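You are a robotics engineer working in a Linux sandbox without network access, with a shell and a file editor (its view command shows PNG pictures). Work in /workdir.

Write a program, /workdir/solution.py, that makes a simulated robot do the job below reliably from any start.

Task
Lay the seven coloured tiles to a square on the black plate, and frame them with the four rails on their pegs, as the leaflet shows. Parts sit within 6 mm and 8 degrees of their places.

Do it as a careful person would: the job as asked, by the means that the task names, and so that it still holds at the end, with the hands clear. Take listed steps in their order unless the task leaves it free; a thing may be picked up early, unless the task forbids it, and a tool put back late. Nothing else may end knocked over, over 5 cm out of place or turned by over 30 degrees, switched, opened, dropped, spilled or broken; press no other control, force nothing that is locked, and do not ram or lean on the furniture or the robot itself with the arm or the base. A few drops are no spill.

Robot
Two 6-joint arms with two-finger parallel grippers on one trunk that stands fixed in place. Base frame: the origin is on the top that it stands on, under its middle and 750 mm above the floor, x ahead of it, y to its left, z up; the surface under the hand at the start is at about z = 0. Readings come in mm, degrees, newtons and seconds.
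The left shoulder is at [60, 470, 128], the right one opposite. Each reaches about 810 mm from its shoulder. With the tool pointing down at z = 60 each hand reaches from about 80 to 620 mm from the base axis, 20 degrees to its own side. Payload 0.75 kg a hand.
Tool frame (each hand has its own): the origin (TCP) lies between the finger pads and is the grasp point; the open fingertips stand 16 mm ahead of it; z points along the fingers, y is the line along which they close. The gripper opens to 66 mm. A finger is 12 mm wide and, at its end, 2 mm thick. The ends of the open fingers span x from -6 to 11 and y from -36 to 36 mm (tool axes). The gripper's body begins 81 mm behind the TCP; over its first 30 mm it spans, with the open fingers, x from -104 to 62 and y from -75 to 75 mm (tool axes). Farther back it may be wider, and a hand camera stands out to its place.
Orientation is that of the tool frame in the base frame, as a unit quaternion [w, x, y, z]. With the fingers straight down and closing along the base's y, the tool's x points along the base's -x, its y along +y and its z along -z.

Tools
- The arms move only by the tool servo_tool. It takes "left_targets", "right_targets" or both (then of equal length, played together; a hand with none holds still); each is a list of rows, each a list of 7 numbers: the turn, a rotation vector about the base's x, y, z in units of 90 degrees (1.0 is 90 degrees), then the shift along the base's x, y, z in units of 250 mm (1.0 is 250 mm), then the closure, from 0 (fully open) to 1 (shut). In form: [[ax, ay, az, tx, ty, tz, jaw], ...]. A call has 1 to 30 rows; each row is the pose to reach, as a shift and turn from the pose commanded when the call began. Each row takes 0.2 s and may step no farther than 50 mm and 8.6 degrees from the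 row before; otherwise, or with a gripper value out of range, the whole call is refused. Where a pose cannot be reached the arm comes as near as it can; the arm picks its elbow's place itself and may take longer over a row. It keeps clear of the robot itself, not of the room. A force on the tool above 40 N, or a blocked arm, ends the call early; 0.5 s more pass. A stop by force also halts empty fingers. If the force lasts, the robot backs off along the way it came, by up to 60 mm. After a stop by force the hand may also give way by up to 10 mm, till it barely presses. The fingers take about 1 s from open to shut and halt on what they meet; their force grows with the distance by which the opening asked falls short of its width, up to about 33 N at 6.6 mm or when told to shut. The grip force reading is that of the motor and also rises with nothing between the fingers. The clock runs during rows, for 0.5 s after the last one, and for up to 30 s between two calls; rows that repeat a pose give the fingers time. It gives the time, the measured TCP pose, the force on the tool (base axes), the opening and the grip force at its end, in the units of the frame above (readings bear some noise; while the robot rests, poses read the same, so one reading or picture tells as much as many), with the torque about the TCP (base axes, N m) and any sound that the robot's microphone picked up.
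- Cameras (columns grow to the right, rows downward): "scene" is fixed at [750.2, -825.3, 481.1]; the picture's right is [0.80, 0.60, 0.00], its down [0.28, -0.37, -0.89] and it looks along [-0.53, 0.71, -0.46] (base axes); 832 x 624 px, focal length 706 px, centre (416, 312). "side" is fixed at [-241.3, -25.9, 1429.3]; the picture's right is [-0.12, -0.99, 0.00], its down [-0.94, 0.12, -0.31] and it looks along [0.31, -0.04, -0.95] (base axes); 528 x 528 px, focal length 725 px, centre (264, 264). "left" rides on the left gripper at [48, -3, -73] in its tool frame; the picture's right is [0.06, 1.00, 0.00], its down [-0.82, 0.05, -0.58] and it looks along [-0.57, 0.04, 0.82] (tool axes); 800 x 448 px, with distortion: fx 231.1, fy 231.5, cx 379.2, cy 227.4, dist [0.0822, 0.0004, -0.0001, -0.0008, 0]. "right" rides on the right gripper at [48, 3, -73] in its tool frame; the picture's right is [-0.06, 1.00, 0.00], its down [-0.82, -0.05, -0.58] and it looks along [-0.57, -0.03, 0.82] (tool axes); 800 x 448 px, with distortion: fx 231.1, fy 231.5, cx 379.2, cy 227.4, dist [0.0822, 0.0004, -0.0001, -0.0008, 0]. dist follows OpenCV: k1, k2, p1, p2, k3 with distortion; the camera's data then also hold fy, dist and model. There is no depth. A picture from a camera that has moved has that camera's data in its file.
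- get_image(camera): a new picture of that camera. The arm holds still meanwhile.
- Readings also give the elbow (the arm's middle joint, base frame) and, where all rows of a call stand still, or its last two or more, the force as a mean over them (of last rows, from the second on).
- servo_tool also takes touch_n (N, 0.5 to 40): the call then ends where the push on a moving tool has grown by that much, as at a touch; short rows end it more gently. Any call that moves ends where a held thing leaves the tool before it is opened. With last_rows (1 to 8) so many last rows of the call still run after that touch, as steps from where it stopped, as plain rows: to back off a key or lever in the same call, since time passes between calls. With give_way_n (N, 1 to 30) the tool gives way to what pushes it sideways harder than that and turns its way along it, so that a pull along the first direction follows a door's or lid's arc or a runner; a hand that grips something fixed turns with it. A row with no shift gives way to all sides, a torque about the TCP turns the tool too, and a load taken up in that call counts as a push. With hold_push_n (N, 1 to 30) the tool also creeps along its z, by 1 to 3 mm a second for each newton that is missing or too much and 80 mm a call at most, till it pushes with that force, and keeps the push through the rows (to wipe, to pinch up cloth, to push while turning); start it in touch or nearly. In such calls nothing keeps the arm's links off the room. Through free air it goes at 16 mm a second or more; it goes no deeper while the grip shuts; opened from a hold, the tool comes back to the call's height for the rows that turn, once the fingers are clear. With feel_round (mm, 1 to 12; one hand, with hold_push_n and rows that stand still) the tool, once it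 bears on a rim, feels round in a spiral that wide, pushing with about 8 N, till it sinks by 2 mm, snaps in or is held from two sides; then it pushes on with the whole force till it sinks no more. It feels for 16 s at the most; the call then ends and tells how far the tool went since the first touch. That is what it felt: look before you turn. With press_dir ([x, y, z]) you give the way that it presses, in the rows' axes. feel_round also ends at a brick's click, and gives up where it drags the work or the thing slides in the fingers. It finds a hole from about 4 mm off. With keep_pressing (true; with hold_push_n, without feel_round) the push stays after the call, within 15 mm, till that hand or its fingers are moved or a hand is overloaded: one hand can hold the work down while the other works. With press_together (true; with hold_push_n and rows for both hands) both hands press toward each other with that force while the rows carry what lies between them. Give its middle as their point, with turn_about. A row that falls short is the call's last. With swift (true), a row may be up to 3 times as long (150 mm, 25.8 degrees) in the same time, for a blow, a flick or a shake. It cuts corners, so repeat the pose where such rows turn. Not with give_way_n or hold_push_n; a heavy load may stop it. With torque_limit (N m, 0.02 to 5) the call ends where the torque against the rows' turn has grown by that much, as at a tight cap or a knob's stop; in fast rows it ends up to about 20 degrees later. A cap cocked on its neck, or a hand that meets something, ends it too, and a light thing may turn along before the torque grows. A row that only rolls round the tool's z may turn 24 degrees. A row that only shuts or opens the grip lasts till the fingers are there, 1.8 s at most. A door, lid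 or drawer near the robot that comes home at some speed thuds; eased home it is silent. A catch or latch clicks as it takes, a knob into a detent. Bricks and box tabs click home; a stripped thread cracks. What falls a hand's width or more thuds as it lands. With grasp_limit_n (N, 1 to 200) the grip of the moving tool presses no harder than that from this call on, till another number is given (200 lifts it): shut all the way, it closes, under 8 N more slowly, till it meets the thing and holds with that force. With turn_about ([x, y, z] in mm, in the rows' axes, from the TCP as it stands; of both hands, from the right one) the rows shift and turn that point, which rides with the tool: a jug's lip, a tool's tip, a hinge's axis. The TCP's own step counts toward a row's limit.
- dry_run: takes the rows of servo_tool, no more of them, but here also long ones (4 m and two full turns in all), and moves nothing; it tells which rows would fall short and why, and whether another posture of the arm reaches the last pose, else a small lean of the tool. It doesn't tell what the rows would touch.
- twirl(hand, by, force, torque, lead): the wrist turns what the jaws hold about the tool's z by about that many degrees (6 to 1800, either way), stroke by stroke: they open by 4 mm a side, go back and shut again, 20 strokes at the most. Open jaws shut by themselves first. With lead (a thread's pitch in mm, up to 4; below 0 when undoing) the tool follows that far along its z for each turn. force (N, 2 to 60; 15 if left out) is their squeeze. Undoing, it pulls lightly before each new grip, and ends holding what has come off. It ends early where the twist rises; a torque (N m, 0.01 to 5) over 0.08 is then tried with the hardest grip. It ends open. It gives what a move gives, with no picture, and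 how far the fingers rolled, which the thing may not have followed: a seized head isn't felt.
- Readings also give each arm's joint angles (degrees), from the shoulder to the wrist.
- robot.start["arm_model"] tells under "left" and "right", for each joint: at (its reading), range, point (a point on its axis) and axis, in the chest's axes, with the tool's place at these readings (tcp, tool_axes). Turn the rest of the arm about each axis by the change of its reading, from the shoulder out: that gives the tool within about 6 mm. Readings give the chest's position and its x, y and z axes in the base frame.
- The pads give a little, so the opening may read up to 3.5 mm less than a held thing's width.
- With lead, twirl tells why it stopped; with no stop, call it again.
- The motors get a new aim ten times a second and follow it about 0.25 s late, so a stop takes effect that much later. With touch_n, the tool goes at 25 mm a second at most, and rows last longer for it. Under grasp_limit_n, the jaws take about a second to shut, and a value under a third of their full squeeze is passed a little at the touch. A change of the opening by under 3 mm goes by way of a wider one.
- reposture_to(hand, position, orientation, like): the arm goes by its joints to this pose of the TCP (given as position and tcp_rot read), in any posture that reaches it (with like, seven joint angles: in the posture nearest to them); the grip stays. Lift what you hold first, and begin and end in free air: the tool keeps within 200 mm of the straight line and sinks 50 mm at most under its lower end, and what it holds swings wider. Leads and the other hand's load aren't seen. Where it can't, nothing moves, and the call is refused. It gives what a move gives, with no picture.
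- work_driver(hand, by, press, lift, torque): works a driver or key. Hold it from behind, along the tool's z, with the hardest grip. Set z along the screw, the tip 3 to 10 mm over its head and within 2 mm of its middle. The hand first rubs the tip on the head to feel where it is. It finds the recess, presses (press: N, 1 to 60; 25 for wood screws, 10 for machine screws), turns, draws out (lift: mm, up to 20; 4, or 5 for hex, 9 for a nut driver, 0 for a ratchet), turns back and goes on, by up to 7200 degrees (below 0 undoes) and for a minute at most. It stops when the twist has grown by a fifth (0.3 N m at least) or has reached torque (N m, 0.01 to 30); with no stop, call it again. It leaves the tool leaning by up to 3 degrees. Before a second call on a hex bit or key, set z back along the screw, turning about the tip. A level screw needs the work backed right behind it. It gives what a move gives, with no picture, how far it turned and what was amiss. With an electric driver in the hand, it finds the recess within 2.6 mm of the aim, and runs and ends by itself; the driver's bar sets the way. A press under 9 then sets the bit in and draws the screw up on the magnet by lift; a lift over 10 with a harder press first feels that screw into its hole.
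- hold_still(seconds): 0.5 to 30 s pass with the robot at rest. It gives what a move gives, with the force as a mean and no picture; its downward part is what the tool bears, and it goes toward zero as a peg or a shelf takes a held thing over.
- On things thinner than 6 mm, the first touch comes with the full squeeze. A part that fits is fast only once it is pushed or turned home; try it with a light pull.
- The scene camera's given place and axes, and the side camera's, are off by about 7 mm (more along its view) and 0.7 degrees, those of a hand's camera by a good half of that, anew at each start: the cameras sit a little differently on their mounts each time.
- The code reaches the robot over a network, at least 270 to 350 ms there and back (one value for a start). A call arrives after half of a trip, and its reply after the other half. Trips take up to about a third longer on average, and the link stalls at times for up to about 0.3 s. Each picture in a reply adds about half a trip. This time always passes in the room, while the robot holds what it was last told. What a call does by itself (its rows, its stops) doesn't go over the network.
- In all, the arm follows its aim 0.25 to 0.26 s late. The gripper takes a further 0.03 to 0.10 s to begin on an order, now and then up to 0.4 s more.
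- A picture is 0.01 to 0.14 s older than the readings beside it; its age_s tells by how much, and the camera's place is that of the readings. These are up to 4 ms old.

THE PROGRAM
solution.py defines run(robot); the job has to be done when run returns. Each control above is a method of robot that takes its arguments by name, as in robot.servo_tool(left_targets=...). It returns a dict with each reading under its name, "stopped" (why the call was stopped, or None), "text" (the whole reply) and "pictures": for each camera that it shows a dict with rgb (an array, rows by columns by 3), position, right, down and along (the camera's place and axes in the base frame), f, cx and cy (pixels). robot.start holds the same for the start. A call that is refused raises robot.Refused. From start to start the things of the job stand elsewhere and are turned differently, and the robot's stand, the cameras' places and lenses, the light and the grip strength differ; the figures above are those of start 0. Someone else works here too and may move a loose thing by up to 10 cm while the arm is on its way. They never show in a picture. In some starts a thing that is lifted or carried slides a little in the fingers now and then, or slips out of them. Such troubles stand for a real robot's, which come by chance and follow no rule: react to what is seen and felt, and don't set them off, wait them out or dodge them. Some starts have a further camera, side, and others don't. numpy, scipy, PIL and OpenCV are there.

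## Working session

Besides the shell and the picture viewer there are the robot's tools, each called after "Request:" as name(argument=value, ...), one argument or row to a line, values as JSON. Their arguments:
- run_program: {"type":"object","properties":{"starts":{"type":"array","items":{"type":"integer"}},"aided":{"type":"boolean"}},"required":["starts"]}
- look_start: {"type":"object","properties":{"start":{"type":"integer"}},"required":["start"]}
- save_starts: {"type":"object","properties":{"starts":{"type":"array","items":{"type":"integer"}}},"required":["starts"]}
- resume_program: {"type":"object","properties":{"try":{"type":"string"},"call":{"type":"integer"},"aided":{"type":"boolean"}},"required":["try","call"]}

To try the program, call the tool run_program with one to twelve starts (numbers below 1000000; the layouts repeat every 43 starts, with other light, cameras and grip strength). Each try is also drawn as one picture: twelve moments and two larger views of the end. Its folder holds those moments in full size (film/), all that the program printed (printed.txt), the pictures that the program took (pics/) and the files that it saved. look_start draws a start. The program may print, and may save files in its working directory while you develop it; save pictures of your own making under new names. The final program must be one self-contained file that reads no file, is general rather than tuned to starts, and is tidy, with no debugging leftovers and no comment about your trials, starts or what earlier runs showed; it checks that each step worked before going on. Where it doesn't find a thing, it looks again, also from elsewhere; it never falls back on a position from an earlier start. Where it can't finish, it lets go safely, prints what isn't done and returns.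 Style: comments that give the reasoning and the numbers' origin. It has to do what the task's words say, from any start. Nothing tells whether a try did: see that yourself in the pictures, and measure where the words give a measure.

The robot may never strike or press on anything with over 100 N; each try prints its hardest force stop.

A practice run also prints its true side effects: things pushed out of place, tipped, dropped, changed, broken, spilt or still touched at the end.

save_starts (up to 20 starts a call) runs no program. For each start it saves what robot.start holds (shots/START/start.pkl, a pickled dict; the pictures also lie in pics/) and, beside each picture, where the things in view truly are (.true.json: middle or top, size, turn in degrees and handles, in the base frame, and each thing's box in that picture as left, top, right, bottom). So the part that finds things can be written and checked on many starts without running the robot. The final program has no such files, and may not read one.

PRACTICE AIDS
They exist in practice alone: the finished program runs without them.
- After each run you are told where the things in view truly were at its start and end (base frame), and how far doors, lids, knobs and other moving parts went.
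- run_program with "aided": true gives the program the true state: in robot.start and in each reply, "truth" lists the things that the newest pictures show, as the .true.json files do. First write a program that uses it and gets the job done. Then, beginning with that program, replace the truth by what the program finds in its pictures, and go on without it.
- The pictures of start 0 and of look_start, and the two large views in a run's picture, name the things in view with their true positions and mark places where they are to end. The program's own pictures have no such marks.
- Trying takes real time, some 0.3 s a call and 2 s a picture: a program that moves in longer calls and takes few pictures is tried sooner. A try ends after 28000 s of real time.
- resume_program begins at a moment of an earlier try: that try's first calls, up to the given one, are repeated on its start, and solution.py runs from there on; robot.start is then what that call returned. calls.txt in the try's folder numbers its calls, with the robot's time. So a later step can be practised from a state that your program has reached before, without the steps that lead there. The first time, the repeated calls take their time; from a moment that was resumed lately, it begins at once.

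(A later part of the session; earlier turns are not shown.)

Request:
run_program(
  starts=[311,312,317,318,323,331,337,342,343,310,338,306],
)

```text
start 311: the program ran to its end; ended at 2285 s after 971 calls; force stops 0; side effects: none; picture: runs/046_start311/film.png
truly, at the start (base frame, mm): frame rail middle [151.0, -143.0, 6.0], turned 78.0 degrees; frame rail middle [352.0, -246.0, 16.0], turned -88.0 degrees; frame rail middle [402.0, -244.0, 16.0], turned -88.0 degrees; frame rail middle [452.0, -242.0, 16.0], turned -88.0 degrees; large triangle tile middle [138.0, 219.0, 3.0], turned 84.0 degrees; large triangle tile middle [432.0, 248.0, 3.0], turned -96.0 degrees; small triangle tile middle [169.0, -18.0, 3.0], turned 45.0 degrees; small triangle tile middle [299.0, 280.0, 3.0], turned 96.0 degrees; parallelogram tile middle [197.0, -279.0, 3.0], turned 90.0 degrees; medium triangle tile middle [352.0, 145.0, 3.0], turned -111.0 degrees; square tile middle [188.0, 115.0, 3.0], turned -9.0 degrees; frame plate middle [330.0, -25.0, 11.0], turned -90.0 degrees; rail board middle [377.0, -245.0, 5.0], turned -88.0 degrees; tangram leaflet middle [602.0, -39.0, 133.0], turned -92.0 degrees; colour reader middle [300.0, -475.0, 14.0], turned -90.0 degrees; colour reader switch middle [335.0, -517.0, 33.0], turned to -12.0 degrees (shut -12.0, open 12.0)
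truly, at the end (base frame, mm): frame rail middle [321.0, 49.0, 20.0], turned 180.0 degrees; frame rail middle [404.0, -16.0, 20.0], turned 90.0 degrees; frame rail middle [340.0, -98.0, 20.0], turned 180.0 degrees; frame rail middle [257.0, -34.0, 20.0], turned 90.0 degrees; large triangle tile middle [391.0, -29.0, 17.0], turned -141.0 degrees; large triangle tile middle [328.0, -86.0, 17.0], turned 129.0 degrees; small triangle tile middle [365.0, 35.0, 17.0], turned -141.0 degrees; small triangle tile middle [302.0, -24.0, 17.0], turned -141.0 degrees; parallelogram tile middle [285.0, -41.0, 17.0], turned -6.0 degrees; medium triangle tile middle [288.0, 21.0, 17.0], turned 129.0 degrees; square tile middle [332.0, 6.0, 17.0], turned 45.0 degrees; read button middle [266.0, -517.0, 34.0], slid to -0.0 (shut 0.0, open 3.0); colour reader middle [300.0, -475.0, 14.0], turned -90.0 degrees; colour reader switch middle [335.0, -517.0, 33.0], turned to -12.0 degrees (shut -12.0, open 12.0); tangram tray middle [275.0, 425.0, 5.0], turned -90.0 degrees; wooden cube middle [395.0, 515.0, 15.0], turned -55.0 degrees
truly, parts that move: colour reader switch turns from -12 (shut) to 12 (open) degrees: -12 at the start, -12 to -12 on the way, -12 at the end; read button slides from 0 (shut) to 3 (open) mm: -0 at the start, -0 to -0 on the way, -0 at the end; turntable switch turns from -12 (shut) to 12 (open) degrees: -12 at the start, -12 to -12 on the way, -12 at the end; turntable plate turns from 0 (shut) to 360 (open) degrees: -0 at the start, -0 to -0 on the way, -0 at the end; timer start button slides from 0 (shut) to 3 (open) mm: -0 at the start, -0 to -0 on the way, -0 at the end; posting box lid turns from 0 (shut) to 105 (open) degrees: -0 at the start, -0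 to -0 on the way, -0 at the end
Looking again, since the blue tile slipped out of the fingers.
Looking again, since the yellow tile slipped out of the fingers.
Looking again, since the red tile is no longer where it was.
Looking again, since the purple tile slipped out of the fingers.
Looking again, since a rail has slid too far in the fingers.
The square is laid and framed.

start 312: the program ran to its end; ended at 1334 s after 597 calls; force stops 0; side effects: none; picture: runs/046_start312/film.png
truly, at the start (base frame, mm): frame rail middle [315.0, -160.0, 16.0], turned -90.0 degrees; frame rail middle [352.0, -180.0, 16.0], turned 92.0 degrees; frame rail middle [415.0, -160.0, 16.0], turned -90.0 degrees; frame rail middle [506.0, -212.0, 14.0], turned -151.0 degrees; large triangle tile middle [114.0, 155.0, 3.0], turned -63.0 degrees; large triangle tile middle [298.0, 349.0, 3.0], turned 5.0 degrees; small triangle tile middle [200.0, -94.0, 3.0], turned -46.0 degrees; small triangle tile middle [407.0, 340.0, 3.0], turned 4.0 degrees; parallelogram tile middle [78.0, -162.0, 3.0], turned 68.0 degrees; medium triangle tile middle [365.0, 232.0, 3.0], turned -97.0 degrees; square tile middle [266.0, 238.0, 3.0], turned -71.0 degrees; frame plate middle [330.0, 75.0, 11.0], turned -90.0 degrees; rail board middle [390.0, -160.0, 5.0], turned -90.0 degrees; tangram leaflet middle [606.0, 61.0, 133.0], turned -90.0 degrees; colour reader middle [300.0, -375.0, 14.0], turned -90.0 degrees; colour reader switch middle [335.0, -417.0, 33.0], turned to -12.0 degrees (shut -12.0, open 12.0)
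truly, at the end (base frame, mm): frame rail middle [404.0, 84.0, 20.0], turned -90.0 degrees; frame rail middle [339.0, 1.0, 20.0], turned 0.0 degrees; frame rail middle [321.0, 148.0, 20.0], turned 0.0 degrees; frame rail middle [257.0, 66.0, 20.0], turned -90.0 degrees; large triangle tile middle [391.0, 70.0, 17.0], turned -141.0 degrees; large triangle tile middle [328.0, 14.0, 17.0], turned 129.0 degrees; small triangle tile middle [365.0, 134.0, 17.0], turned -141.0 degrees; small triangle tile middle [301.0, 76.0, 17.0], turned -141.0 degrees; parallelogram tile middle [284.0, 58.0, 17.0], turned 174.0 degrees; medium triangle tile middle [286.0, 121.0, 17.0], turned 129.0 degrees; square tile middle [331.0, 106.0, 17.0], turned -45.0 degrees; read button middle [266.0, -417.0, 34.0], slid to -0.0 (shut 0.0, open 3.0); colour reader switch middle [335.0, -417.0, 33.0], turned to -12.0 degrees (shut -12.0, open 12.0); colour reader middle [300.0, -375.0, 14.0], turned -90.0 degrees; timer start button middle [230.0, -539.0, 28.0], slid to -0.0 (shut 0.0, open 3.0); tangram tray middle [275.0, 525.0, 5.0], turned -90.0 degrees
truly, parts that move: colour reader switch turns from -12 (shut) to 12 (open) degrees: -12 at the start, -12 to -12 on the way, -12 at the end; read button slides from 0 (shut) to 3 (open) mm: -0 at the start, -0 to -0 on the way, -0 at the end; timer start button slides from 0 (shut) to 3 (open) mm: -0 at the start, -0 to -0 on the way, -0 at the end; timer reset button slides from 0 (shut) to 3 (open) mm: -0 at the start, -0 to -0 on the way, -0 at the end; turntable switch turns from -12 (shut) to 12 (open) degrees: -12 at the start, -12 to -12 on the way, -12 at the end; turntable plate turns from 0 (shut) to 360 (open) degrees: -0 at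 the start, -0 to -0 on the way, -0 at the end
The square is laid and framed.

start 317: the program ran to its end; ended at 1329 s after 607 calls; force stops 0; side effects: none; picture: runs/046_start317/film.png
truly, at the start (base frame, mm): frame rail middle [262.0, -113.0, 13.0], turned 42.0 degrees; frame rail middle [365.0, -160.0, 16.0], turned -90.0 degrees; frame rail middle [461.0, -249.0, 16.0], turned 50.0 degrees; frame rail middle [163.0, -46.0, 6.0], turned -91.0 degrees; large triangle tile middle [123.0, 268.0, 3.0], turned -65.0 degrees; large triangle tile middle [300.0, 357.0, 3.0], turned -54.0 degrees; small triangle tile middle [138.0, -246.0, 3.0], turned -92.0 degrees; small triangle tile middle [483.0, 397.0, 3.0], turned 100.0 degrees; parallelogram tile middle [236.0, -214.0, 3.0], turned -99.0 degrees; medium triangle tile middle [384.0, 222.0, 3.0], turned -87.0 degrees; square tile middle [267.0, 233.0, 3.0], turned 111.0 degrees; frame plate middle [330.0, 75.0, 11.0], turned -90.0 degrees; rail board middle [390.0, -160.0, 5.0], turned -90.0 degrees; colour reader middle [300.0, -375.0, 14.0], turned -90.0 degrees; colour reader switch middle [335.0, -417.0, 33.0], turned to -12.0 degrees (shut -12.0, open 12.0); read button middle [266.0, -417.0, 34.0], slid to -0.0 (shut 0.0, open 3.0)
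truly, at the end (base frame, mm): frame rail middle [321.0, 148.0, 20.0], turned -180.0 degrees; frame rail middle [339.0, 1.0, 20.0], turned -180.0 degrees; frame rail middle [257.0, 66.0, 20.0], turned 90.0 degrees; frame rail middle [404.0, 84.0, 20.0], turned -90.0 degrees; large triangle tile middle [391.0, 71.0, 17.0], turned -141.0 degrees; large triangle tile middle [328.0, 14.0, 17.0], turned 129.0 degrees; small triangle tile middle [364.0, 134.0, 17.0], turned -142.0 degrees; small triangle tile middle [301.0, 74.0, 17.0], turned -141.0 degrees; parallelogram tile middle [283.0, 58.0, 17.0], turned 175.0 degrees; medium triangle tile middle [286.0, 121.0, 17.0], turned 130.0 degrees; square tile middle [330.0, 105.0, 17.0], turned 135.0 degrees; read button middle [266.0, -417.0, 34.0], slid to -0.0 (shut 0.0, open 3.0); colour reader switch middle [335.0, -417.0, 33.0], turned to -12.0 degrees (shut -12.0, open 12.0); colour reader middle [300.0, -375.0, 14.0], turned -90.0 degrees; tangram tray middle [275.0, 525.0, 5.0], turned -90.0 degrees; puzzle timer middle [245.0, -560.0, 11.0], turned -90.0 degrees
truly, parts that move: colour reader switch turns from -12 (shut) to 12 (open) degrees: -12 at the start, -12 to -12 on the way, -12 at the end; read button slides from 0 (shut) to 3 (open) mm: -0 at the start, -0 to -0 on the way, -0 at the end; timer start button slides from 0 (shut) to 3 (open) mm: -0 at the start, -0 to -0 on the way, -0 at the end; turntable switch turns from -12 (shut) to 12 (open) degrees: -12 at the start, -12 to -12 on the way, -12 at the end; turntable plate turns from 0 (shut) to 360 (open) degrees: -0 at the start, -0 to -0 on the way, -0 at the end
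Looking again, since the blue tile slipped out of the fingers.
The square is laid and framed.

start 318: the program ran to its end; ended at 2627 s after 1127 calls; force stops 0; side effects: none; picture: runs/046_start318/film.png
truly, at the start (base frame, mm): frame rail middle [292.0, -230.0, 16.0], turned -112.0 degrees; frame rail middle [79.0, -106.0, 6.0], turned 34.0 degrees; frame rail middle [386.0, -295.0, 16.0], turned 99.0 degrees; frame rail middle [465.0, -260.0, 16.0], turned -90.0 degrees; large triangle tile middle [128.0, 32.0, 3.0], turned -153.0 degrees; large triangle tile middle [435.0, 275.0, 3.0], turned -105.0 degrees; small triangle tile middle [204.0, -251.0, 3.0], turned 133.0 degrees; small triangle tile middle [224.0, 214.0, 3.0], turned 155.0 degrees; parallelogram tile middle [225.0, -342.0, 3.0], turned 102.0 degrees; medium triangle tile middle [382.0, 148.0, 3.0], turned -78.0 degrees; square tile middle [236.0, 123.0, 3.0], turned -126.0 degrees; wooden cube middle [425.0, 445.0, 15.0], turned -110.0 degrees; wooden cube middle [395.0, 515.0, 15.0], turned -55.0 degrees; posting box lid middle [422.0, 655.0, 84.0], turned to -0.0 degrees (shut 0.0, open 105.0); wooden cube middle [470.0, 535.0, 15.0], turned -102.0 degrees; wooden cube middle [415.0, 375.0, 15.0], turned -78.0 degrees
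truly, at the end (base frame, mm): frame rail middle [404.0, -15.0, 20.0], turned -90.0 degrees; frame rail middle [257.0, -33.0, 20.0], turned 90.0 degrees; frame rail middle [322.0, 49.0, 20.0], turned 180.0 degrees; frame rail middle [340.0, -97.0, 20.0], turned 0.0 degrees; large triangle tile middle [392.0, -27.0, 17.0], turned -141.0 degrees; large triangle tile middle [330.0, -85.0, 17.0], turned 129.0 degrees; small triangle tile middle [364.0, 36.0, 17.0], turned -141.0 degrees; small triangle tile middle [302.0, -25.0, 17.0], turned -141.0 degrees; parallelogram tile middle [284.0, -41.0, 17.0], turned 175.0 degrees; medium triangle tile middle [287.0, 22.0, 17.0], turned 129.0 degrees; square tile middle [331.0, 7.0, 17.0], turned -135.0 degrees; read button middle [266.0, -517.0, 34.0], slid to -0.0 (shut 0.0, open 3.0); colour reader middle [300.0, -475.0, 14.0], turned -90.0 degrees; colour reader switch middle [335.0, -517.0, 33.0], turned to -12.0 degrees (shut -12.0, open 12.0); tangram tray middle [275.0, 425.0, 5.0], turned -90.0 degrees; wooden cube middle [395.0, 515.0, 15.0], turned -55.0 degrees
truly, parts that move: posting box lid turns from 0 (shut) to 105 (open) degrees: -0 at the start, -0 to -0 on the way, -0 at the end; read button slides from 0 (shut) to 3 (open) mm: -0 at the start, -0 to -0 on the way, -0 at the end; colour reader switch turns from -12 (shut) to 12 (open) degrees: -12 at the start, -12 to -12 on the way, -12 at the end; turntable switch turns from -12 (shut) to 12 (open) degrees: -12 at the start, -12 to -12 on the way, -12 at the end; turntable plate turns from 0 (shut) to 360 (open) degrees: -0 at the start, -0 to -0 on the way, -0 at the end
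Looking again, since a rail does not go onto its pegs.
Looking again, since a rail does not go onto its pegs.
Looking again, since a rail does not go onto its pegs.
The square is laid and framed.

start 323: the program ran to its end; ended at 1310 s after 604 calls; force stops 0; side effects: none; picture: runs/046_start323/film.png
truly, at the start (base frame, mm): frame rail middle [315.0, -160.0, 16.0], turned -90.0 degrees; frame rail middle [427.0, -200.0, 16.0], turned 90.0 degrees; frame rail middle [150.0, -98.0, 6.0], turned -152.0 degrees; frame rail middle [465.0, -160.0, 16.0], turned -90.0 degrees; large triangle tile middle [195.0, 346.0, 3.0], turned -19.0 degrees; large triangle tile middle [432.0, 354.0, 3.0], turned -96.0 degrees; small triangle tile middle [156.0, 136.0, 3.0], turned 43.0 degrees; small triangle tile middle [336.0, 375.0, 3.0], turned -84.0 degrees; parallelogram tile middle [181.0, -241.0, 3.0], turned 122.0 degrees; medium triangle tile middle [364.0, 227.0, 3.0], turned -92.0 degrees; square tile middle [258.0, 238.0, 3.0], turned -108.0 degrees; rail board middle [390.0, -160.0, 5.0], turned -90.0 degrees; frame plate middle [330.0, 75.0, 11.0], turned -90.0 degrees; tangram leaflet middle [604.0, 128.0, 133.0], turned -90.0 degrees; colour reader middle [300.0, -375.0, 14.0], turned -90.0 degrees; colour reader switch middle [335.0, -417.0, 33.0], turned to -12.0 degrees (shut -12.0, open 12.0)
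truly, at the end (base frame, mm): frame rail middle [340.0, 1.0, 20.0], turned 180.0 degrees; frame rail middle [322.0, 148.0, 20.0], turned 180.0 degrees; frame rail middle [404.0, 83.0, 20.0], turned 90.0 degrees; frame rail middle [257.0, 66.0, 20.0], turned -90.0 degrees; large triangle tile middle [391.0, 70.0, 17.0], turned -141.0 degrees; large triangle tile middle [328.0, 14.0, 17.0], turned 129.0 degrees; small triangle tile middle [364.0, 134.0, 17.0], turned -141.0 degrees; small triangle tile middle [301.0, 75.0, 17.0], turned -141.0 degrees; parallelogram tile middle [284.0, 58.0, 17.0], turned 174.0 degrees; medium triangle tile middle [287.0, 120.0, 17.0], turned 129.0 degrees; square tile middle [331.0, 104.0, 17.0], turned -135.0 degrees; read button middle [266.0, -417.0, 34.0], slid to -0.0 (shut 0.0, open 3.0); colour reader switch middle [335.0, -417.0, 33.0], turned to -12.0 degrees (shut -12.0, open 12.0); colour reader middle [300.0, -375.0, 14.0], turned -90.0 degrees; tangram tray middle [275.0, 525.0, 5.0], turned -90.0 degrees; puzzle timer middle [245.0, -560.0, 11.0], turned -90.0 degrees
truly, parts that move: colour reader switch turns from -12 (shut) to 12 (open) degrees: -12 at the start, -12 to -12 on the way, -12 at the end; read button slides from 0 (shut) to 3 (open) mm: -0 at the start, -0 to -0 on the way, -0 at the end; turntable switch turns from -12 (shut) to 12 (open) degrees: -12 at the start, -12 to -12 on the way, -12 at the end; timer start button slides from 0 (shut) to 3 (open) mm: -0 at the start, -0 to -0 on the way, -0 at the end; turntable plate turns from 0 (shut) to 360 (open) degrees: -0 at the start, -0 to -0 on the way, -0 at the end
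The square is laid and framed.

start 331: the program ran to its end; ended at 1569 s after 724 calls; force stops 0; side effects: none; picture: runs/046_start331/film.png
truly, at the start (base frame, mm): frame rail middle [312.0, -160.0, 16.0], turned -77.0 degrees; frame rail middle [363.0, -107.0, 16.0], turned -90.0 degrees; frame rail middle [411.0, -192.0, 16.0], turned -92.0 degrees; frame rail middle [463.0, -107.0, 16.0], turned -90.0 degrees; large triangle tile middle [160.0, 355.0, 3.0], turned -87.0 degrees; large triangle tile middle [424.0, 418.0, 3.0], turned -92.0 degrees; small triangle tile middle [158.0, 9.0, 3.0], turned -7.0 degrees; small triangle tile middle [276.0, 414.0, 3.0], turned -107.0 degrees; parallelogram tile middle [103.0, -143.0, 3.0], turned 105.0 degrees; medium triangle tile middle [334.0, 307.0, 3.0], turned -81.0 degrees; square tile middle [116.0, 210.0, 3.0], turned 74.0 degrees; rail board middle [388.0, -107.0, 5.0], turned -90.0 degrees; frame plate middle [330.0, 125.0, 11.0], turned -90.0 degrees; colour reader middle [300.0, -325.0, 14.0], turned -90.0 degrees; colour reader switch middle [335.0, -367.0, 33.0], turned to -12.0 degrees (shut -12.0, open 12.0); read button middle [266.0, -367.0, 34.0], slid to -0.0 (shut 0.0, open 3.0)
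truly, at the end (base frame, mm): frame rail middle [340.0, 51.0, 20.0], turned 180.0 degrees; frame rail middle [404.0, 134.0, 20.0], turned -90.0 degrees; frame rail middle [322.0, 198.0, 20.0], turned 180.0 degrees; frame rail middle [257.0, 116.0, 20.0], turned 90.0 degrees; large triangle tile middle [391.0, 120.0, 17.0], turned -141.0 degrees; large triangle tile middle [328.0, 64.0, 17.0], turned 129.0 degrees; small triangle tile middle [364.0, 184.0, 17.0], turned -141.0 degrees; small triangle tile middle [302.0, 124.0, 17.0], turned -141.0 degrees; parallelogram tile middle [284.0, 108.0, 17.0], turned -6.0 degrees; medium triangle tile middle [287.0, 170.0, 17.0], turned 129.0 degrees; square tile middle [331.0, 155.0, 17.0], turned 135.0 degrees; read button middle [266.0, -367.0, 34.0], slid to -0.0 (shut 0.0, open 3.0); timer start button middle [230.0, -489.0, 28.0], slid to -0.0 (shut 0.0, open 3.0); colour reader switch middle [335.0, -367.0, 33.0], turned to -12.0 degrees (shut -12.0, open 12.0); timer reset button middle [230.0, -533.0, 28.0], slid to -0.0 (shut 0.0, open 3.0); puzzle timer middle [245.0, -510.0, 11.0], turned -90.0 degrees
truly, parts that move: colour reader switch turns from -12 (shut) to 12 (open) degrees: -12 at the start, -12 to -12 on the way, -12 at the end; read button slides from 0 (shut) to 3 (open) mm: -0 at the start, -0 to -0 on the way, -0 at the end; timer start button slides from 0 (shut) to 3 (open) mm: -0 at the start, -0 to -0 on the way, -0 at the end; timer reset button slides from 0 (shut) to 3 (open) mm: -0 at the start, -0 to -0 on the way, -0 at the end; turntable switch turns from -12 (shut) to 12 (open) degrees: -12 at the start, -12 to -12 on the way, -12 at the end; turntable plate turns from 0 (shut)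 to 360 (open) degrees: -0 at the start, -0 to -0 on the way, -0 at the end
The square is laid and framed.

start 337: the program ran to its end; ended at 1941 s after 871 calls; force stops 0; side effects: none; picture: runs/046_start337/film.png
truly, at the start (base frame, mm): frame rail middle [266.0, -207.0, 14.0], turned 13.0 degrees; frame rail middle [361.0, -125.0, 16.0], turned 89.0 degrees; frame rail middle [415.0, -160.0, 16.0], turned -90.0 degrees; frame rail middle [465.0, -160.0, 16.0], turned -90.0 degrees; large triangle tile middle [118.0, 287.0, 3.0], turned 32.0 degrees; large triangle tile middle [447.0, 363.0, 3.0], turned -65.0 degrees; small triangle tile middle [173.0, -157.0, 3.0], turned 155.0 degrees; small triangle tile middle [236.0, 274.0, 3.0], turned -6.0 degrees; parallelogram tile middle [199.0, -88.0, 3.0], turned -95.0 degrees; medium triangle tile middle [379.0, 229.0, 3.0], turned -99.0 degrees; square tile middle [126.0, 125.0, 3.0], turned -174.0 degrees; rail board middle [390.0, -160.0, 5.0], turned -90.0 degrees; frame plate middle [330.0, 75.0, 11.0], turned -90.0 degrees; colour reader middle [300.0, -375.0, 14.0], turned -90.0 degrees; colour reader switch middle [335.0, -417.0, 33.0], turned to -12.0 degrees (shut -12.0, open 12.0); read button middle [266.0, -417.0, 34.0], slid to -0.0 (shut 0.0, open 3.0)
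truly, at the end (base frame, mm): frame rail middle [258.0, 65.0, 20.0], turned 90.0 degrees; frame rail middle [405.0, 82.0, 20.0], turned 90.0 degrees; frame rail middle [340.0, 0.0, 20.0], turned 180.0 degrees; frame rail middle [323.0, 147.0, 20.0], turned 0.0 degrees; large triangle tile middle [392.0, 69.0, 17.0], turned -141.0 degrees; large triangle tile middle [330.0, 13.0, 17.0], turned 129.0 degrees; small triangle tile middle [366.0, 134.0, 17.0], turned -141.0 degrees; small triangle tile middle [303.0, 74.0, 17.0], turned -142.0 degrees; parallelogram tile middle [285.0, 57.0, 17.0], turned -7.0 degrees; medium triangle tile middle [287.0, 118.0, 17.0], turned 129.0 degrees; square tile middle [333.0, 104.0, 17.0], turned 135.0 degrees; read button middle [266.0, -417.0, 34.0], slid to -0.0 (shut 0.0, open 3.0); colour reader switch middle [335.0, -417.0, 33.0], turned to -12.0 degrees (shut -12.0, open 12.0); colour reader middle [300.0, -375.0, 14.0], turned -90.0 degrees; timer start button middle [230.0, -539.0, 28.0], slid to -0.0 (shut 0.0, open 3.0); tangram tray middle [275.0, 525.0, 5.0], turned -90.0 degrees
truly, parts that move: colour reader switch turns from -12 (shut) to 12 (open) degrees: -12 at the start, -12 to -12 on the way, -12 at the end; read button slides from 0 (shut) to 3 (open) mm: -0 at the start, -0 to -0 on the way, -0 at the end; timer start button slides from 0 (shut) to 3 (open) mm: -0 at the start, -0 to -0 on the way, -0 at the end; turntable switch turns from -12 (shut) to 12 (open) degrees: -12 at the start, -12 to -12 on the way, -12 at the end
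Looking again, since the red tile cannot be slid into its place.
Looking again, since the fingers did not close on the red tile.
Looking again, since the red tile cannot be slid into its place.
Looking again, since the fingers did not close on the red tile.
The square is laid and framed.

start 342: the program ran to its end; ended at 1390 s after 638 calls; force stops 0; side effects: none; picture: runs/046_start342/film.png
truly, at the start (base frame, mm): frame rail middle [400.0, -219.0, 16.0], turned 93.0 degrees; frame rail middle [362.0, -245.0, 16.0], turned -89.0 degrees; frame rail middle [598.0, -346.0, 6.0], turned -40.0 degrees; frame rail middle [462.0, -244.0, 16.0], turned -89.0 degrees; large triangle tile middle [117.0, 258.0, 3.0], turned 117.0 degrees; large triangle tile middle [459.0, 259.0, 3.0], turned -107.0 degrees; small triangle tile middle [218.0, -257.0, 3.0], turned 162.0 degrees; small triangle tile middle [288.0, 256.0, 3.0], turned -53.0 degrees; parallelogram tile middle [149.0, -270.0, 3.0], turned -6.0 degrees; medium triangle tile middle [361.0, 136.0, 3.0], turned -88.0 degrees; square tile middle [131.0, 7.0, 3.0], turned 104.0 degrees; wooden cube middle [425.0, 445.0, 15.0], turned -110.0 degrees; wooden cube middle [395.0, 515.0, 15.0], turned -55.0 degrees; wooden cube middle [470.0, 535.0, 15.0], turned -102.0 degrees; wooden cube middle [415.0, 375.0, 15.0], turned -78.0 degrees; wooden cube middle [500.0, 465.0, 15.0], turned -85.0 degrees
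truly, at the end (base frame, mm): frame rail middle [339.0, -99.0, 20.0], turned 0.0 degrees; frame rail middle [404.0, -16.0, 20.0], turned 90.0 degrees; frame rail middle [257.0, -34.0, 20.0], turned 90.0 degrees; frame rail middle [321.0, 48.0, 20.0], turned -180.0 degrees; large triangle tile middle [391.0, -29.0, 17.0], turned -141.0 degrees; large triangle tile middle [329.0, -86.0, 17.0], turned 129.0 degrees; small triangle tile middle [365.0, 35.0, 17.0], turned -141.0 degrees; small triangle tile middle [302.0, -24.0, 17.0], turned -140.0 degrees; parallelogram tile middle [284.0, -41.0, 17.0], turned -5.0 degrees; medium triangle tile middle [286.0, 21.0, 17.0], turned 130.0 degrees; square tile middle [331.0, 7.0, 17.0], turned 46.0 degrees; read button middle [266.0, -517.0, 34.0], slid to -0.0 (shut 0.0, open 3.0); colour reader middle [300.0, -475.0, 14.0], turned -90.0 degrees; colour reader switch middle [335.0, -517.0, 33.0], turned to -12.0 degrees (shut -12.0, open 12.0); tangram tray middle [275.0, 425.0, 5.0], turned -90.0 degrees; wooden cube middle [395.0, 515.0, 15.0], turned -55.0 degrees
truly, parts that move: posting box lid turns from 0 (shut) to 105 (open) degrees: -0 at the start, -0 to -0 on the way, -0 at the end; read button slides from 0 (shut) to 3 (open) mm: -0 at the start, -0 to -0 on the way, -0 at the end; colour reader switch turns from -12 (shut) to 12 (open) degrees: -12 at the start, -12 to -12 on the way, -12 at the end; turntable switch turns from -12 (shut) to 12 (open) degrees: -12 at the start, -12 to -12 on the way, -12 at the end; timer start button slides from 0 (shut) to 3 (open) mm: -0 at the start, -0 to -0 on the way, -0 at the end; turntable plate turns from 0 (shut) to 360 (open) degrees: -0 at the start, -0 to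 -0 on the way, -0 at the end
Looking again, since the pink tile slipped out of the fingers.
Looking again, since the blue tile slipped out of the fingers.
The square is laid and framed.

start 343: the program ran to its end; ended at 1467 s after 637 calls; force stops 0; side effects: none; picture: runs/046_start343/film.png
truly, at the start (base frame, mm): frame rail middle [108.0, 93.0, 6.0], turned -139.0 degrees; frame rail middle [408.0, -230.0, 16.0], turned 106.0 degrees; frame rail middle [465.0, 5.0, 11.0], turned 99.0 degrees; frame rail middle [465.0, -160.0, 16.0], turned -90.0 degrees; large triangle tile middle [289.0, 355.0, 3.0], turned -79.0 degrees; large triangle tile middle [538.0, 377.0, 3.0], turned 105.0 degrees; small triangle tile middle [168.0, -75.0, 3.0], turned 166.0 degrees; small triangle tile middle [87.0, 222.0, 3.0], turned -83.0 degrees; parallelogram tile middle [232.0, -233.0, 3.0], turned -90.0 degrees; medium triangle tile middle [377.0, 244.0, 3.0], turned -91.0 degrees; square tile middle [269.0, 256.0, 3.0], turned -33.0 degrees; frame plate middle [330.0, 75.0, 11.0], turned -90.0 degrees; rail board middle [390.0, -160.0, 5.0], turned -90.0 degrees; tangram leaflet middle [595.0, 60.0, 133.0], turned -90.0 degrees; colour reader middle [300.0, -375.0, 14.0], turned -90.0 degrees; wooden cube middle [415.0, 475.0, 15.0], turned -78.0 degrees
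truly, at the end (base frame, mm): frame rail middle [404.0, 84.0, 20.0], turned 90.0 degrees; frame rail middle [340.0, 1.0, 20.0], turned 0.0 degrees; frame rail middle [321.0, 148.0, 20.0], turned 180.0 degrees; frame rail middle [257.0, 66.0, 20.0], turned -90.0 degrees; large triangle tile middle [391.0, 71.0, 17.0], turned -141.0 degrees; large triangle tile middle [329.0, 14.0, 17.0], turned 129.0 degrees; small triangle tile middle [365.0, 135.0, 17.0], turned -141.0 degrees; small triangle tile middle [302.0, 75.0, 17.0], turned -141.0 degrees; parallelogram tile middle [283.0, 58.0, 17.0], turned -6.0 degrees; medium triangle tile middle [288.0, 122.0, 17.0], turned 128.0 degrees; square tile middle [331.0, 105.0, 17.0], turned -45.0 degrees; read button middle [266.0, -417.0, 34.0], slid to -0.0 (shut 0.0, open 3.0); colour reader switch middle [335.0, -417.0, 33.0], turned to -12.0 degrees (shut -12.0, open 12.0); colour reader middle [300.0, -375.0, 14.0], turned -90.0 degrees; timer start button middle [230.0, -539.0, 28.0], slid to -0.0 (shut 0.0, open 3.0); tangram tray middle [275.0, 525.0, 5.0], turned -90.0 degrees
truly, parts that move: read button slides from 0 (shut) to 3 (open) mm: -0 at the start, -0 to -0 on the way, -0 at the end; colour reader switch turns from -12 (shut) to 12 (open) degrees: -12 at the start, -12 to -12 on the way, -12 at the end; timer start button slides from 0 (shut) to 3 (open) mm: -0 at the start, -0 to -0 on the way, -0 at the end; timer reset button slides from 0 (shut) to 3 (open) mm: -0 at the start, -0 to -0 on the way, -0 at the end; turntable switch turns from -12 (shut) to 12 (open) degrees: -12 at the start, -12 to -12 on the way, -12 at the end; turntable plate turns from 0 (shut) to 360 (open) degrees: -0 at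 the start, -0 to -0 on the way, -0 at the end
Looking again, since the fingers did not close on the yellow tile.
The square is laid and framed.

start 310: the program ran to its end; ended at 1786 s after 807 calls; force stops 0; side effects: none; picture: runs/046_start310/film.png
truly, at the start (base frame, mm): frame rail middle [84.0, -89.0, 6.0], turned -103.0 degrees; frame rail middle [227.0, -129.0, 14.0], turned 0.0 degrees; frame rail middle [345.0, -221.0, 16.0], turned 75.0 degrees; frame rail middle [397.0, -163.0, 16.0], turned 89.0 degrees; large triangle tile middle [129.0, 307.0, 3.0], turned 1.0 degrees; large triangle tile middle [443.0, 297.0, 3.0], turned -75.0 degrees; small triangle tile middle [166.0, -197.0, 3.0], turned -50.0 degrees; small triangle tile middle [259.0, 279.0, 3.0], turned 94.0 degrees; parallelogram tile middle [154.0, -264.0, 3.0], turned -89.0 degrees; medium triangle tile middle [302.0, 198.0, 3.0], turned -77.0 degrees; square tile middle [112.0, 29.0, 3.0], turned -172.0 degrees; frame plate middle [280.0, 25.0, 11.0], turned -90.0 degrees; tangram leaflet middle [545.0, 10.0, 133.0], turned -90.0 degrees; rail board middle [340.0, -210.0, 5.0], turned -90.0 degrees; turntable switch middle [399.0, -470.0, 27.0], turned to -12.0 degrees (shut -12.0, open 12.0); colour reader switch middle [285.0, -467.0, 33.0], turned to -12.0 degrees (shut -12.0, open 12.0)
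truly, at the end (base frame, mm): frame rail middle [208.0, 13.0, 20.0], turned 90.0 degrees; frame rail middle [291.0, -51.0, 20.0], turned 0.0 degrees; frame rail middle [355.0, 32.0, 20.0], turned 90.0 degrees; frame rail middle [272.0, 95.0, 20.0], turned -180.0 degrees; large triangle tile middle [342.0, 19.0, 17.0], turned -141.0 degrees; large triangle tile middle [281.0, -38.0, 17.0], turned 129.0 degrees; small triangle tile middle [315.0, 83.0, 17.0], turned -141.0 degrees; small triangle tile middle [253.0, 22.0, 17.0], turned -141.0 degrees; parallelogram tile middle [235.0, 5.0, 17.0], turned -7.0 degrees; medium triangle tile middle [238.0, 68.0, 17.0], turned 130.0 degrees; square tile middle [282.0, 53.0, 17.0], turned 135.0 degrees; colour reader switch middle [285.0, -467.0, 33.0], turned to -12.0 degrees (shut -12.0, open 12.0); read button middle [216.0, -467.0, 34.0], slid to -0.0 (shut 0.0, open 3.0); colour reader middle [250.0, -425.0, 14.0], turned -90.0 degrees; tangram tray middle [225.0, 475.0, 5.0], turned -90.0 degrees; turntable switch middle [399.0, -470.0, 27.0], turned to -12.0 degrees (shut -12.0, open 12.0)
truly, parts that move: turntable switch turns from -12 (shut) to 12 (open) degrees: -12 at the start, -12 to -12 on the way, -12 at the end; colour reader switch turns from -12 (shut) to 12 (open) degrees: -12 at the start, -12 to -12 on the way, -12 at the end; read button slides from 0 (shut) to 3 (open) mm: -0 at the start, -0 to -0 on the way, -0 at the end; timer start button slides from 0 (shut) to 3 (open) mm: -0 at the start, -0 to -0 on the way, -0 at the end
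Looking again, since the left hand was stopped on its way down: stopped in row 6 (left hand): the held thing left the tool; the commanded pose is now the measured one.
Looking again, since the blue tile slipped out of the fingers.
Looking again, since the left hand was stopped on its way down: stopped in row 7 (left hand): the held thing left the tool; the commanded pose is now the measured one.
Looking again, since the blue tile slipped out of the fingers.
Looking again, since the fingers did not close on the blue tile.
Looking again, since the right hand was stopped on its way down: stopped in row 10 (right hand): the held thing left the tool; the commanded pose is now the measured one.
Looking again, since the red tile slipped out of the fingers.
Looking again, since the fingers did not close on a rail.
The square is laid and framed.

start 338: the program ran to its end; ended at 1813 s after 821 calls; force stops 0; side effects: none; picture: runs/046_start338/film.png
truly, at the start (base frame, mm): frame rail middle [298.0, -247.0, 16.0], turned -87.0 degrees; frame rail middle [84.0, -330.0, 6.0], turned 152.0 degrees; frame rail middle [398.0, -243.0, 16.0], turned -87.0 degrees; frame rail middle [453.0, -285.0, 16.0], turned -88.0 degrees; large triangle tile middle [237.0, 235.0, 3.0], turned -176.0 degrees; large triangle tile middle [434.0, 262.0, 3.0], turned -79.0 degrees; small triangle tile middle [166.0, -62.0, 3.0], turned 58.0 degrees; small triangle tile middle [452.0, 309.0, 3.0], turned 140.0 degrees; parallelogram tile middle [224.0, -213.0, 3.0], turned 14.0 degrees; medium triangle tile middle [322.0, 140.0, 3.0], turned -91.0 degrees; square tile middle [102.0, 79.0, 3.0], turned 154.0 degrees; frame plate middle [330.0, -25.0, 11.0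], turned -90.0 degrees; tangram leaflet middle [592.0, -51.0, 133.0], turned -89.0 degrees; rail board middle [373.0, -244.0, 5.0], turned -87.0 degrees; colour reader middle [300.0, -475.0, 14.0], turned -90.0 degrees; colour reader switch middle [335.0, -517.0, 33.0], turned to -12.0 degrees (shut -12.0, open 12.0)
truly, at the end (base frame, mm): frame rail middle [404.0, -16.0, 20.0], turned 90.0 degrees; frame rail middle [257.0, -34.0, 20.0], turned 90.0 degrees; frame rail middle [339.0, -99.0, 20.0], turned 0.0 degrees; frame rail middle [321.0, 48.0, 20.0], turned 0.0 degrees; large triangle tile middle [391.0, -29.0, 17.0], turned -141.0 degrees; large triangle tile middle [329.0, -86.0, 17.0], turned 129.0 degrees; small triangle tile middle [365.0, 35.0, 17.0], turned -141.0 degrees; small triangle tile middle [302.0, -25.0, 17.0], turned -141.0 degrees; parallelogram tile middle [284.0, -42.0, 17.0], turned -6.0 degrees; medium triangle tile middle [287.0, 20.0, 17.0], turned 129.0 degrees; square tile middle [332.0, 5.0, 17.0], turned 135.0 degrees; read button middle [266.0, -517.0, 34.0], slid to -0.0 (shut 0.0, open 3.0); colour reader middle [300.0, -475.0, 14.0], turned -90.0 degrees; colour reader switch middle [335.0, -517.0, 33.0], turned to -12.0 degrees (shut -12.0, open 12.0); tangram tray middle [275.0, 425.0, 5.0], turned -90.0 degrees; wooden cube middle [395.0, 515.0, 15.0], turned -55.0 degrees
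truly, parts that move: colour reader switch turns from -12 (shut) to 12 (open) degrees: -12 at the start, -12 to -12 on the way, -12 at the end; read button slides from 0 (shut) to 3 (open) mm: -0 at the start, -0 to -0 on the way, -0 at the end; turntable switch turns from -12 (shut) to 12 (open) degrees: -12 at the start, -12 to -12 on the way, -12 at the end; timer start button slides from 0 (shut) to 3 (open) mm: -0 at the start, -0 to -0 on the way, -0 at the end; posting box lid turns from 0 (shut) to 105 (open) degrees: -0 at the start, -0 to -0 on the way, -0 at the end
Looking again, since a rail is no longer where it was.
Looking again, since the pink tile slipped out of the fingers.
Looking again, since the yellow tile left the proper place.
Looking again, since the left hand was stopped on its way down: stopped in row 8 (left hand): the held thing left the tool; the commanded pose is now the measured one.
Looking again, since the yellow tile slipped out of the fingers.
Looking again, since the right hand was stopped on its way down: stopped in row 6 (right hand): the held thing left the tool; the commanded pose is now the measured one.
Looking again, since a rail slipped out of the fingers.
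Looking again, since seen from close by, a rail needs another grasp.
The square is laid and framed.

start 306: the program ran to its end; ended at 1576 s after 772 calls; force stops 0; side effects: none; picture: runs/046_start306/film.png
truly, at the start (base frame, mm): frame rail middle [89.0, -243.0, 6.0], turned -71.0 degrees; frame rail middle [300.0, -289.0, 16.0], turned 116.0 degrees; frame rail middle [415.0, -310.0, 16.0], turned -90.0 degrees; frame rail middle [520.0, -343.0, 13.0], turned -13.0 degrees; large triangle tile middle [292.0, 169.0, 3.0], turned 143.0 degrees; large triangle tile middle [427.0, 208.0, 3.0], turned -93.0 degrees; small triangle tile middle [94.0, -42.0, 3.0], turned -35.0 degrees; small triangle tile middle [167.0, 60.0, 3.0], turned 100.0 degrees; parallelogram tile middle [185.0, -298.0, 3.0], turned -13.0 degrees; medium triangle tile middle [422.0, 89.0, 3.0], turned 95.0 degrees; square tile middle [258.0, 97.0, 3.0], turned -27.0 degrees; frame plate middle [330.0, -75.0, 11.0], turned -90.0 degrees; tangram leaflet middle [595.0, -90.0, 133.0], turned -90.0 degrees; rail board middle [390.0, -310.0, 5.0], turned -90.0 degrees; colour reader middle [300.0, -525.0, 14.0], turned -90.0 degrees; colour reader switch middle [335.0, -567.0, 33.0], turned to -12.0 degrees (shut -12.0, open 12.0)
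truly, at the end (base frame, mm): frame rail middle [321.0, -2.0, 20.0], turned 0.0 degrees; frame rail middle [403.0, -66.0, 20.0], turned -90.0 degrees; frame rail middle [339.0, -148.0, 20.0], turned 0.0 degrees; frame rail middle [257.0, -84.0, 20.0], turned -90.0 degrees; large triangle tile middle [391.0, -79.0, 17.0], turned -141.0 degrees; large triangle tile middle [328.0, -135.0, 17.0], turned 129.0 degrees; small triangle tile middle [365.0, -15.0, 17.0], turned -141.0 degrees; small triangle tile middle [302.0, -74.0, 17.0], turned -141.0 degrees; parallelogram tile middle [284.0, -91.0, 17.0], turned -6.0 degrees; medium triangle tile middle [288.0, -28.0, 17.0], turned 129.0 degrees; square tile middle [332.0, -44.0, 17.0], turned -45.0 degrees; colour reader middle [300.0, -525.0, 14.0], turned -90.0 degrees; read button middle [266.0, -567.0, 34.0], slid to -0.0 (shut 0.0, open 3.0); tangram tray middle [275.0, 375.0, 5.0], turned -90.0 degrees; colour reader switch middle [335.0, -567.0, 33.0], turned to -12.0 degrees (shut -12.0, open 12.0); posting box lid middle [422.0, 605.0, 84.0], turned to -0.0 degrees (shut 0.0, open 105.0)
truly, parts that move: colour reader switch turns from -12 (shut) to 12 (open) degrees: -12 at the start, -12 to -12 on the way, -12 at the end; read button slides from 0 (shut) to 3 (open) mm: -0 at the start, -0 to -0 on the way, -0 at the end; posting box lid turns from 0 (shut) to 105 (open) degrees: -0 at the start, -0 to -0 on the way, -0 at the end; turntable switch turns from -12 (shut) to 12 (open) degrees: -12 at the start, -12 to -12 on the way, -12 at the end; turntable plate turns from 0 (shut) to 360 (open) degrees: -0 at the start, -0 to -0 on the way, -0 at the end
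Looking again, since seen from close by, a rail needs another grasp.
Looking again, since seen from close by, a rail needs another grasp.
The square is laid and framed.
```

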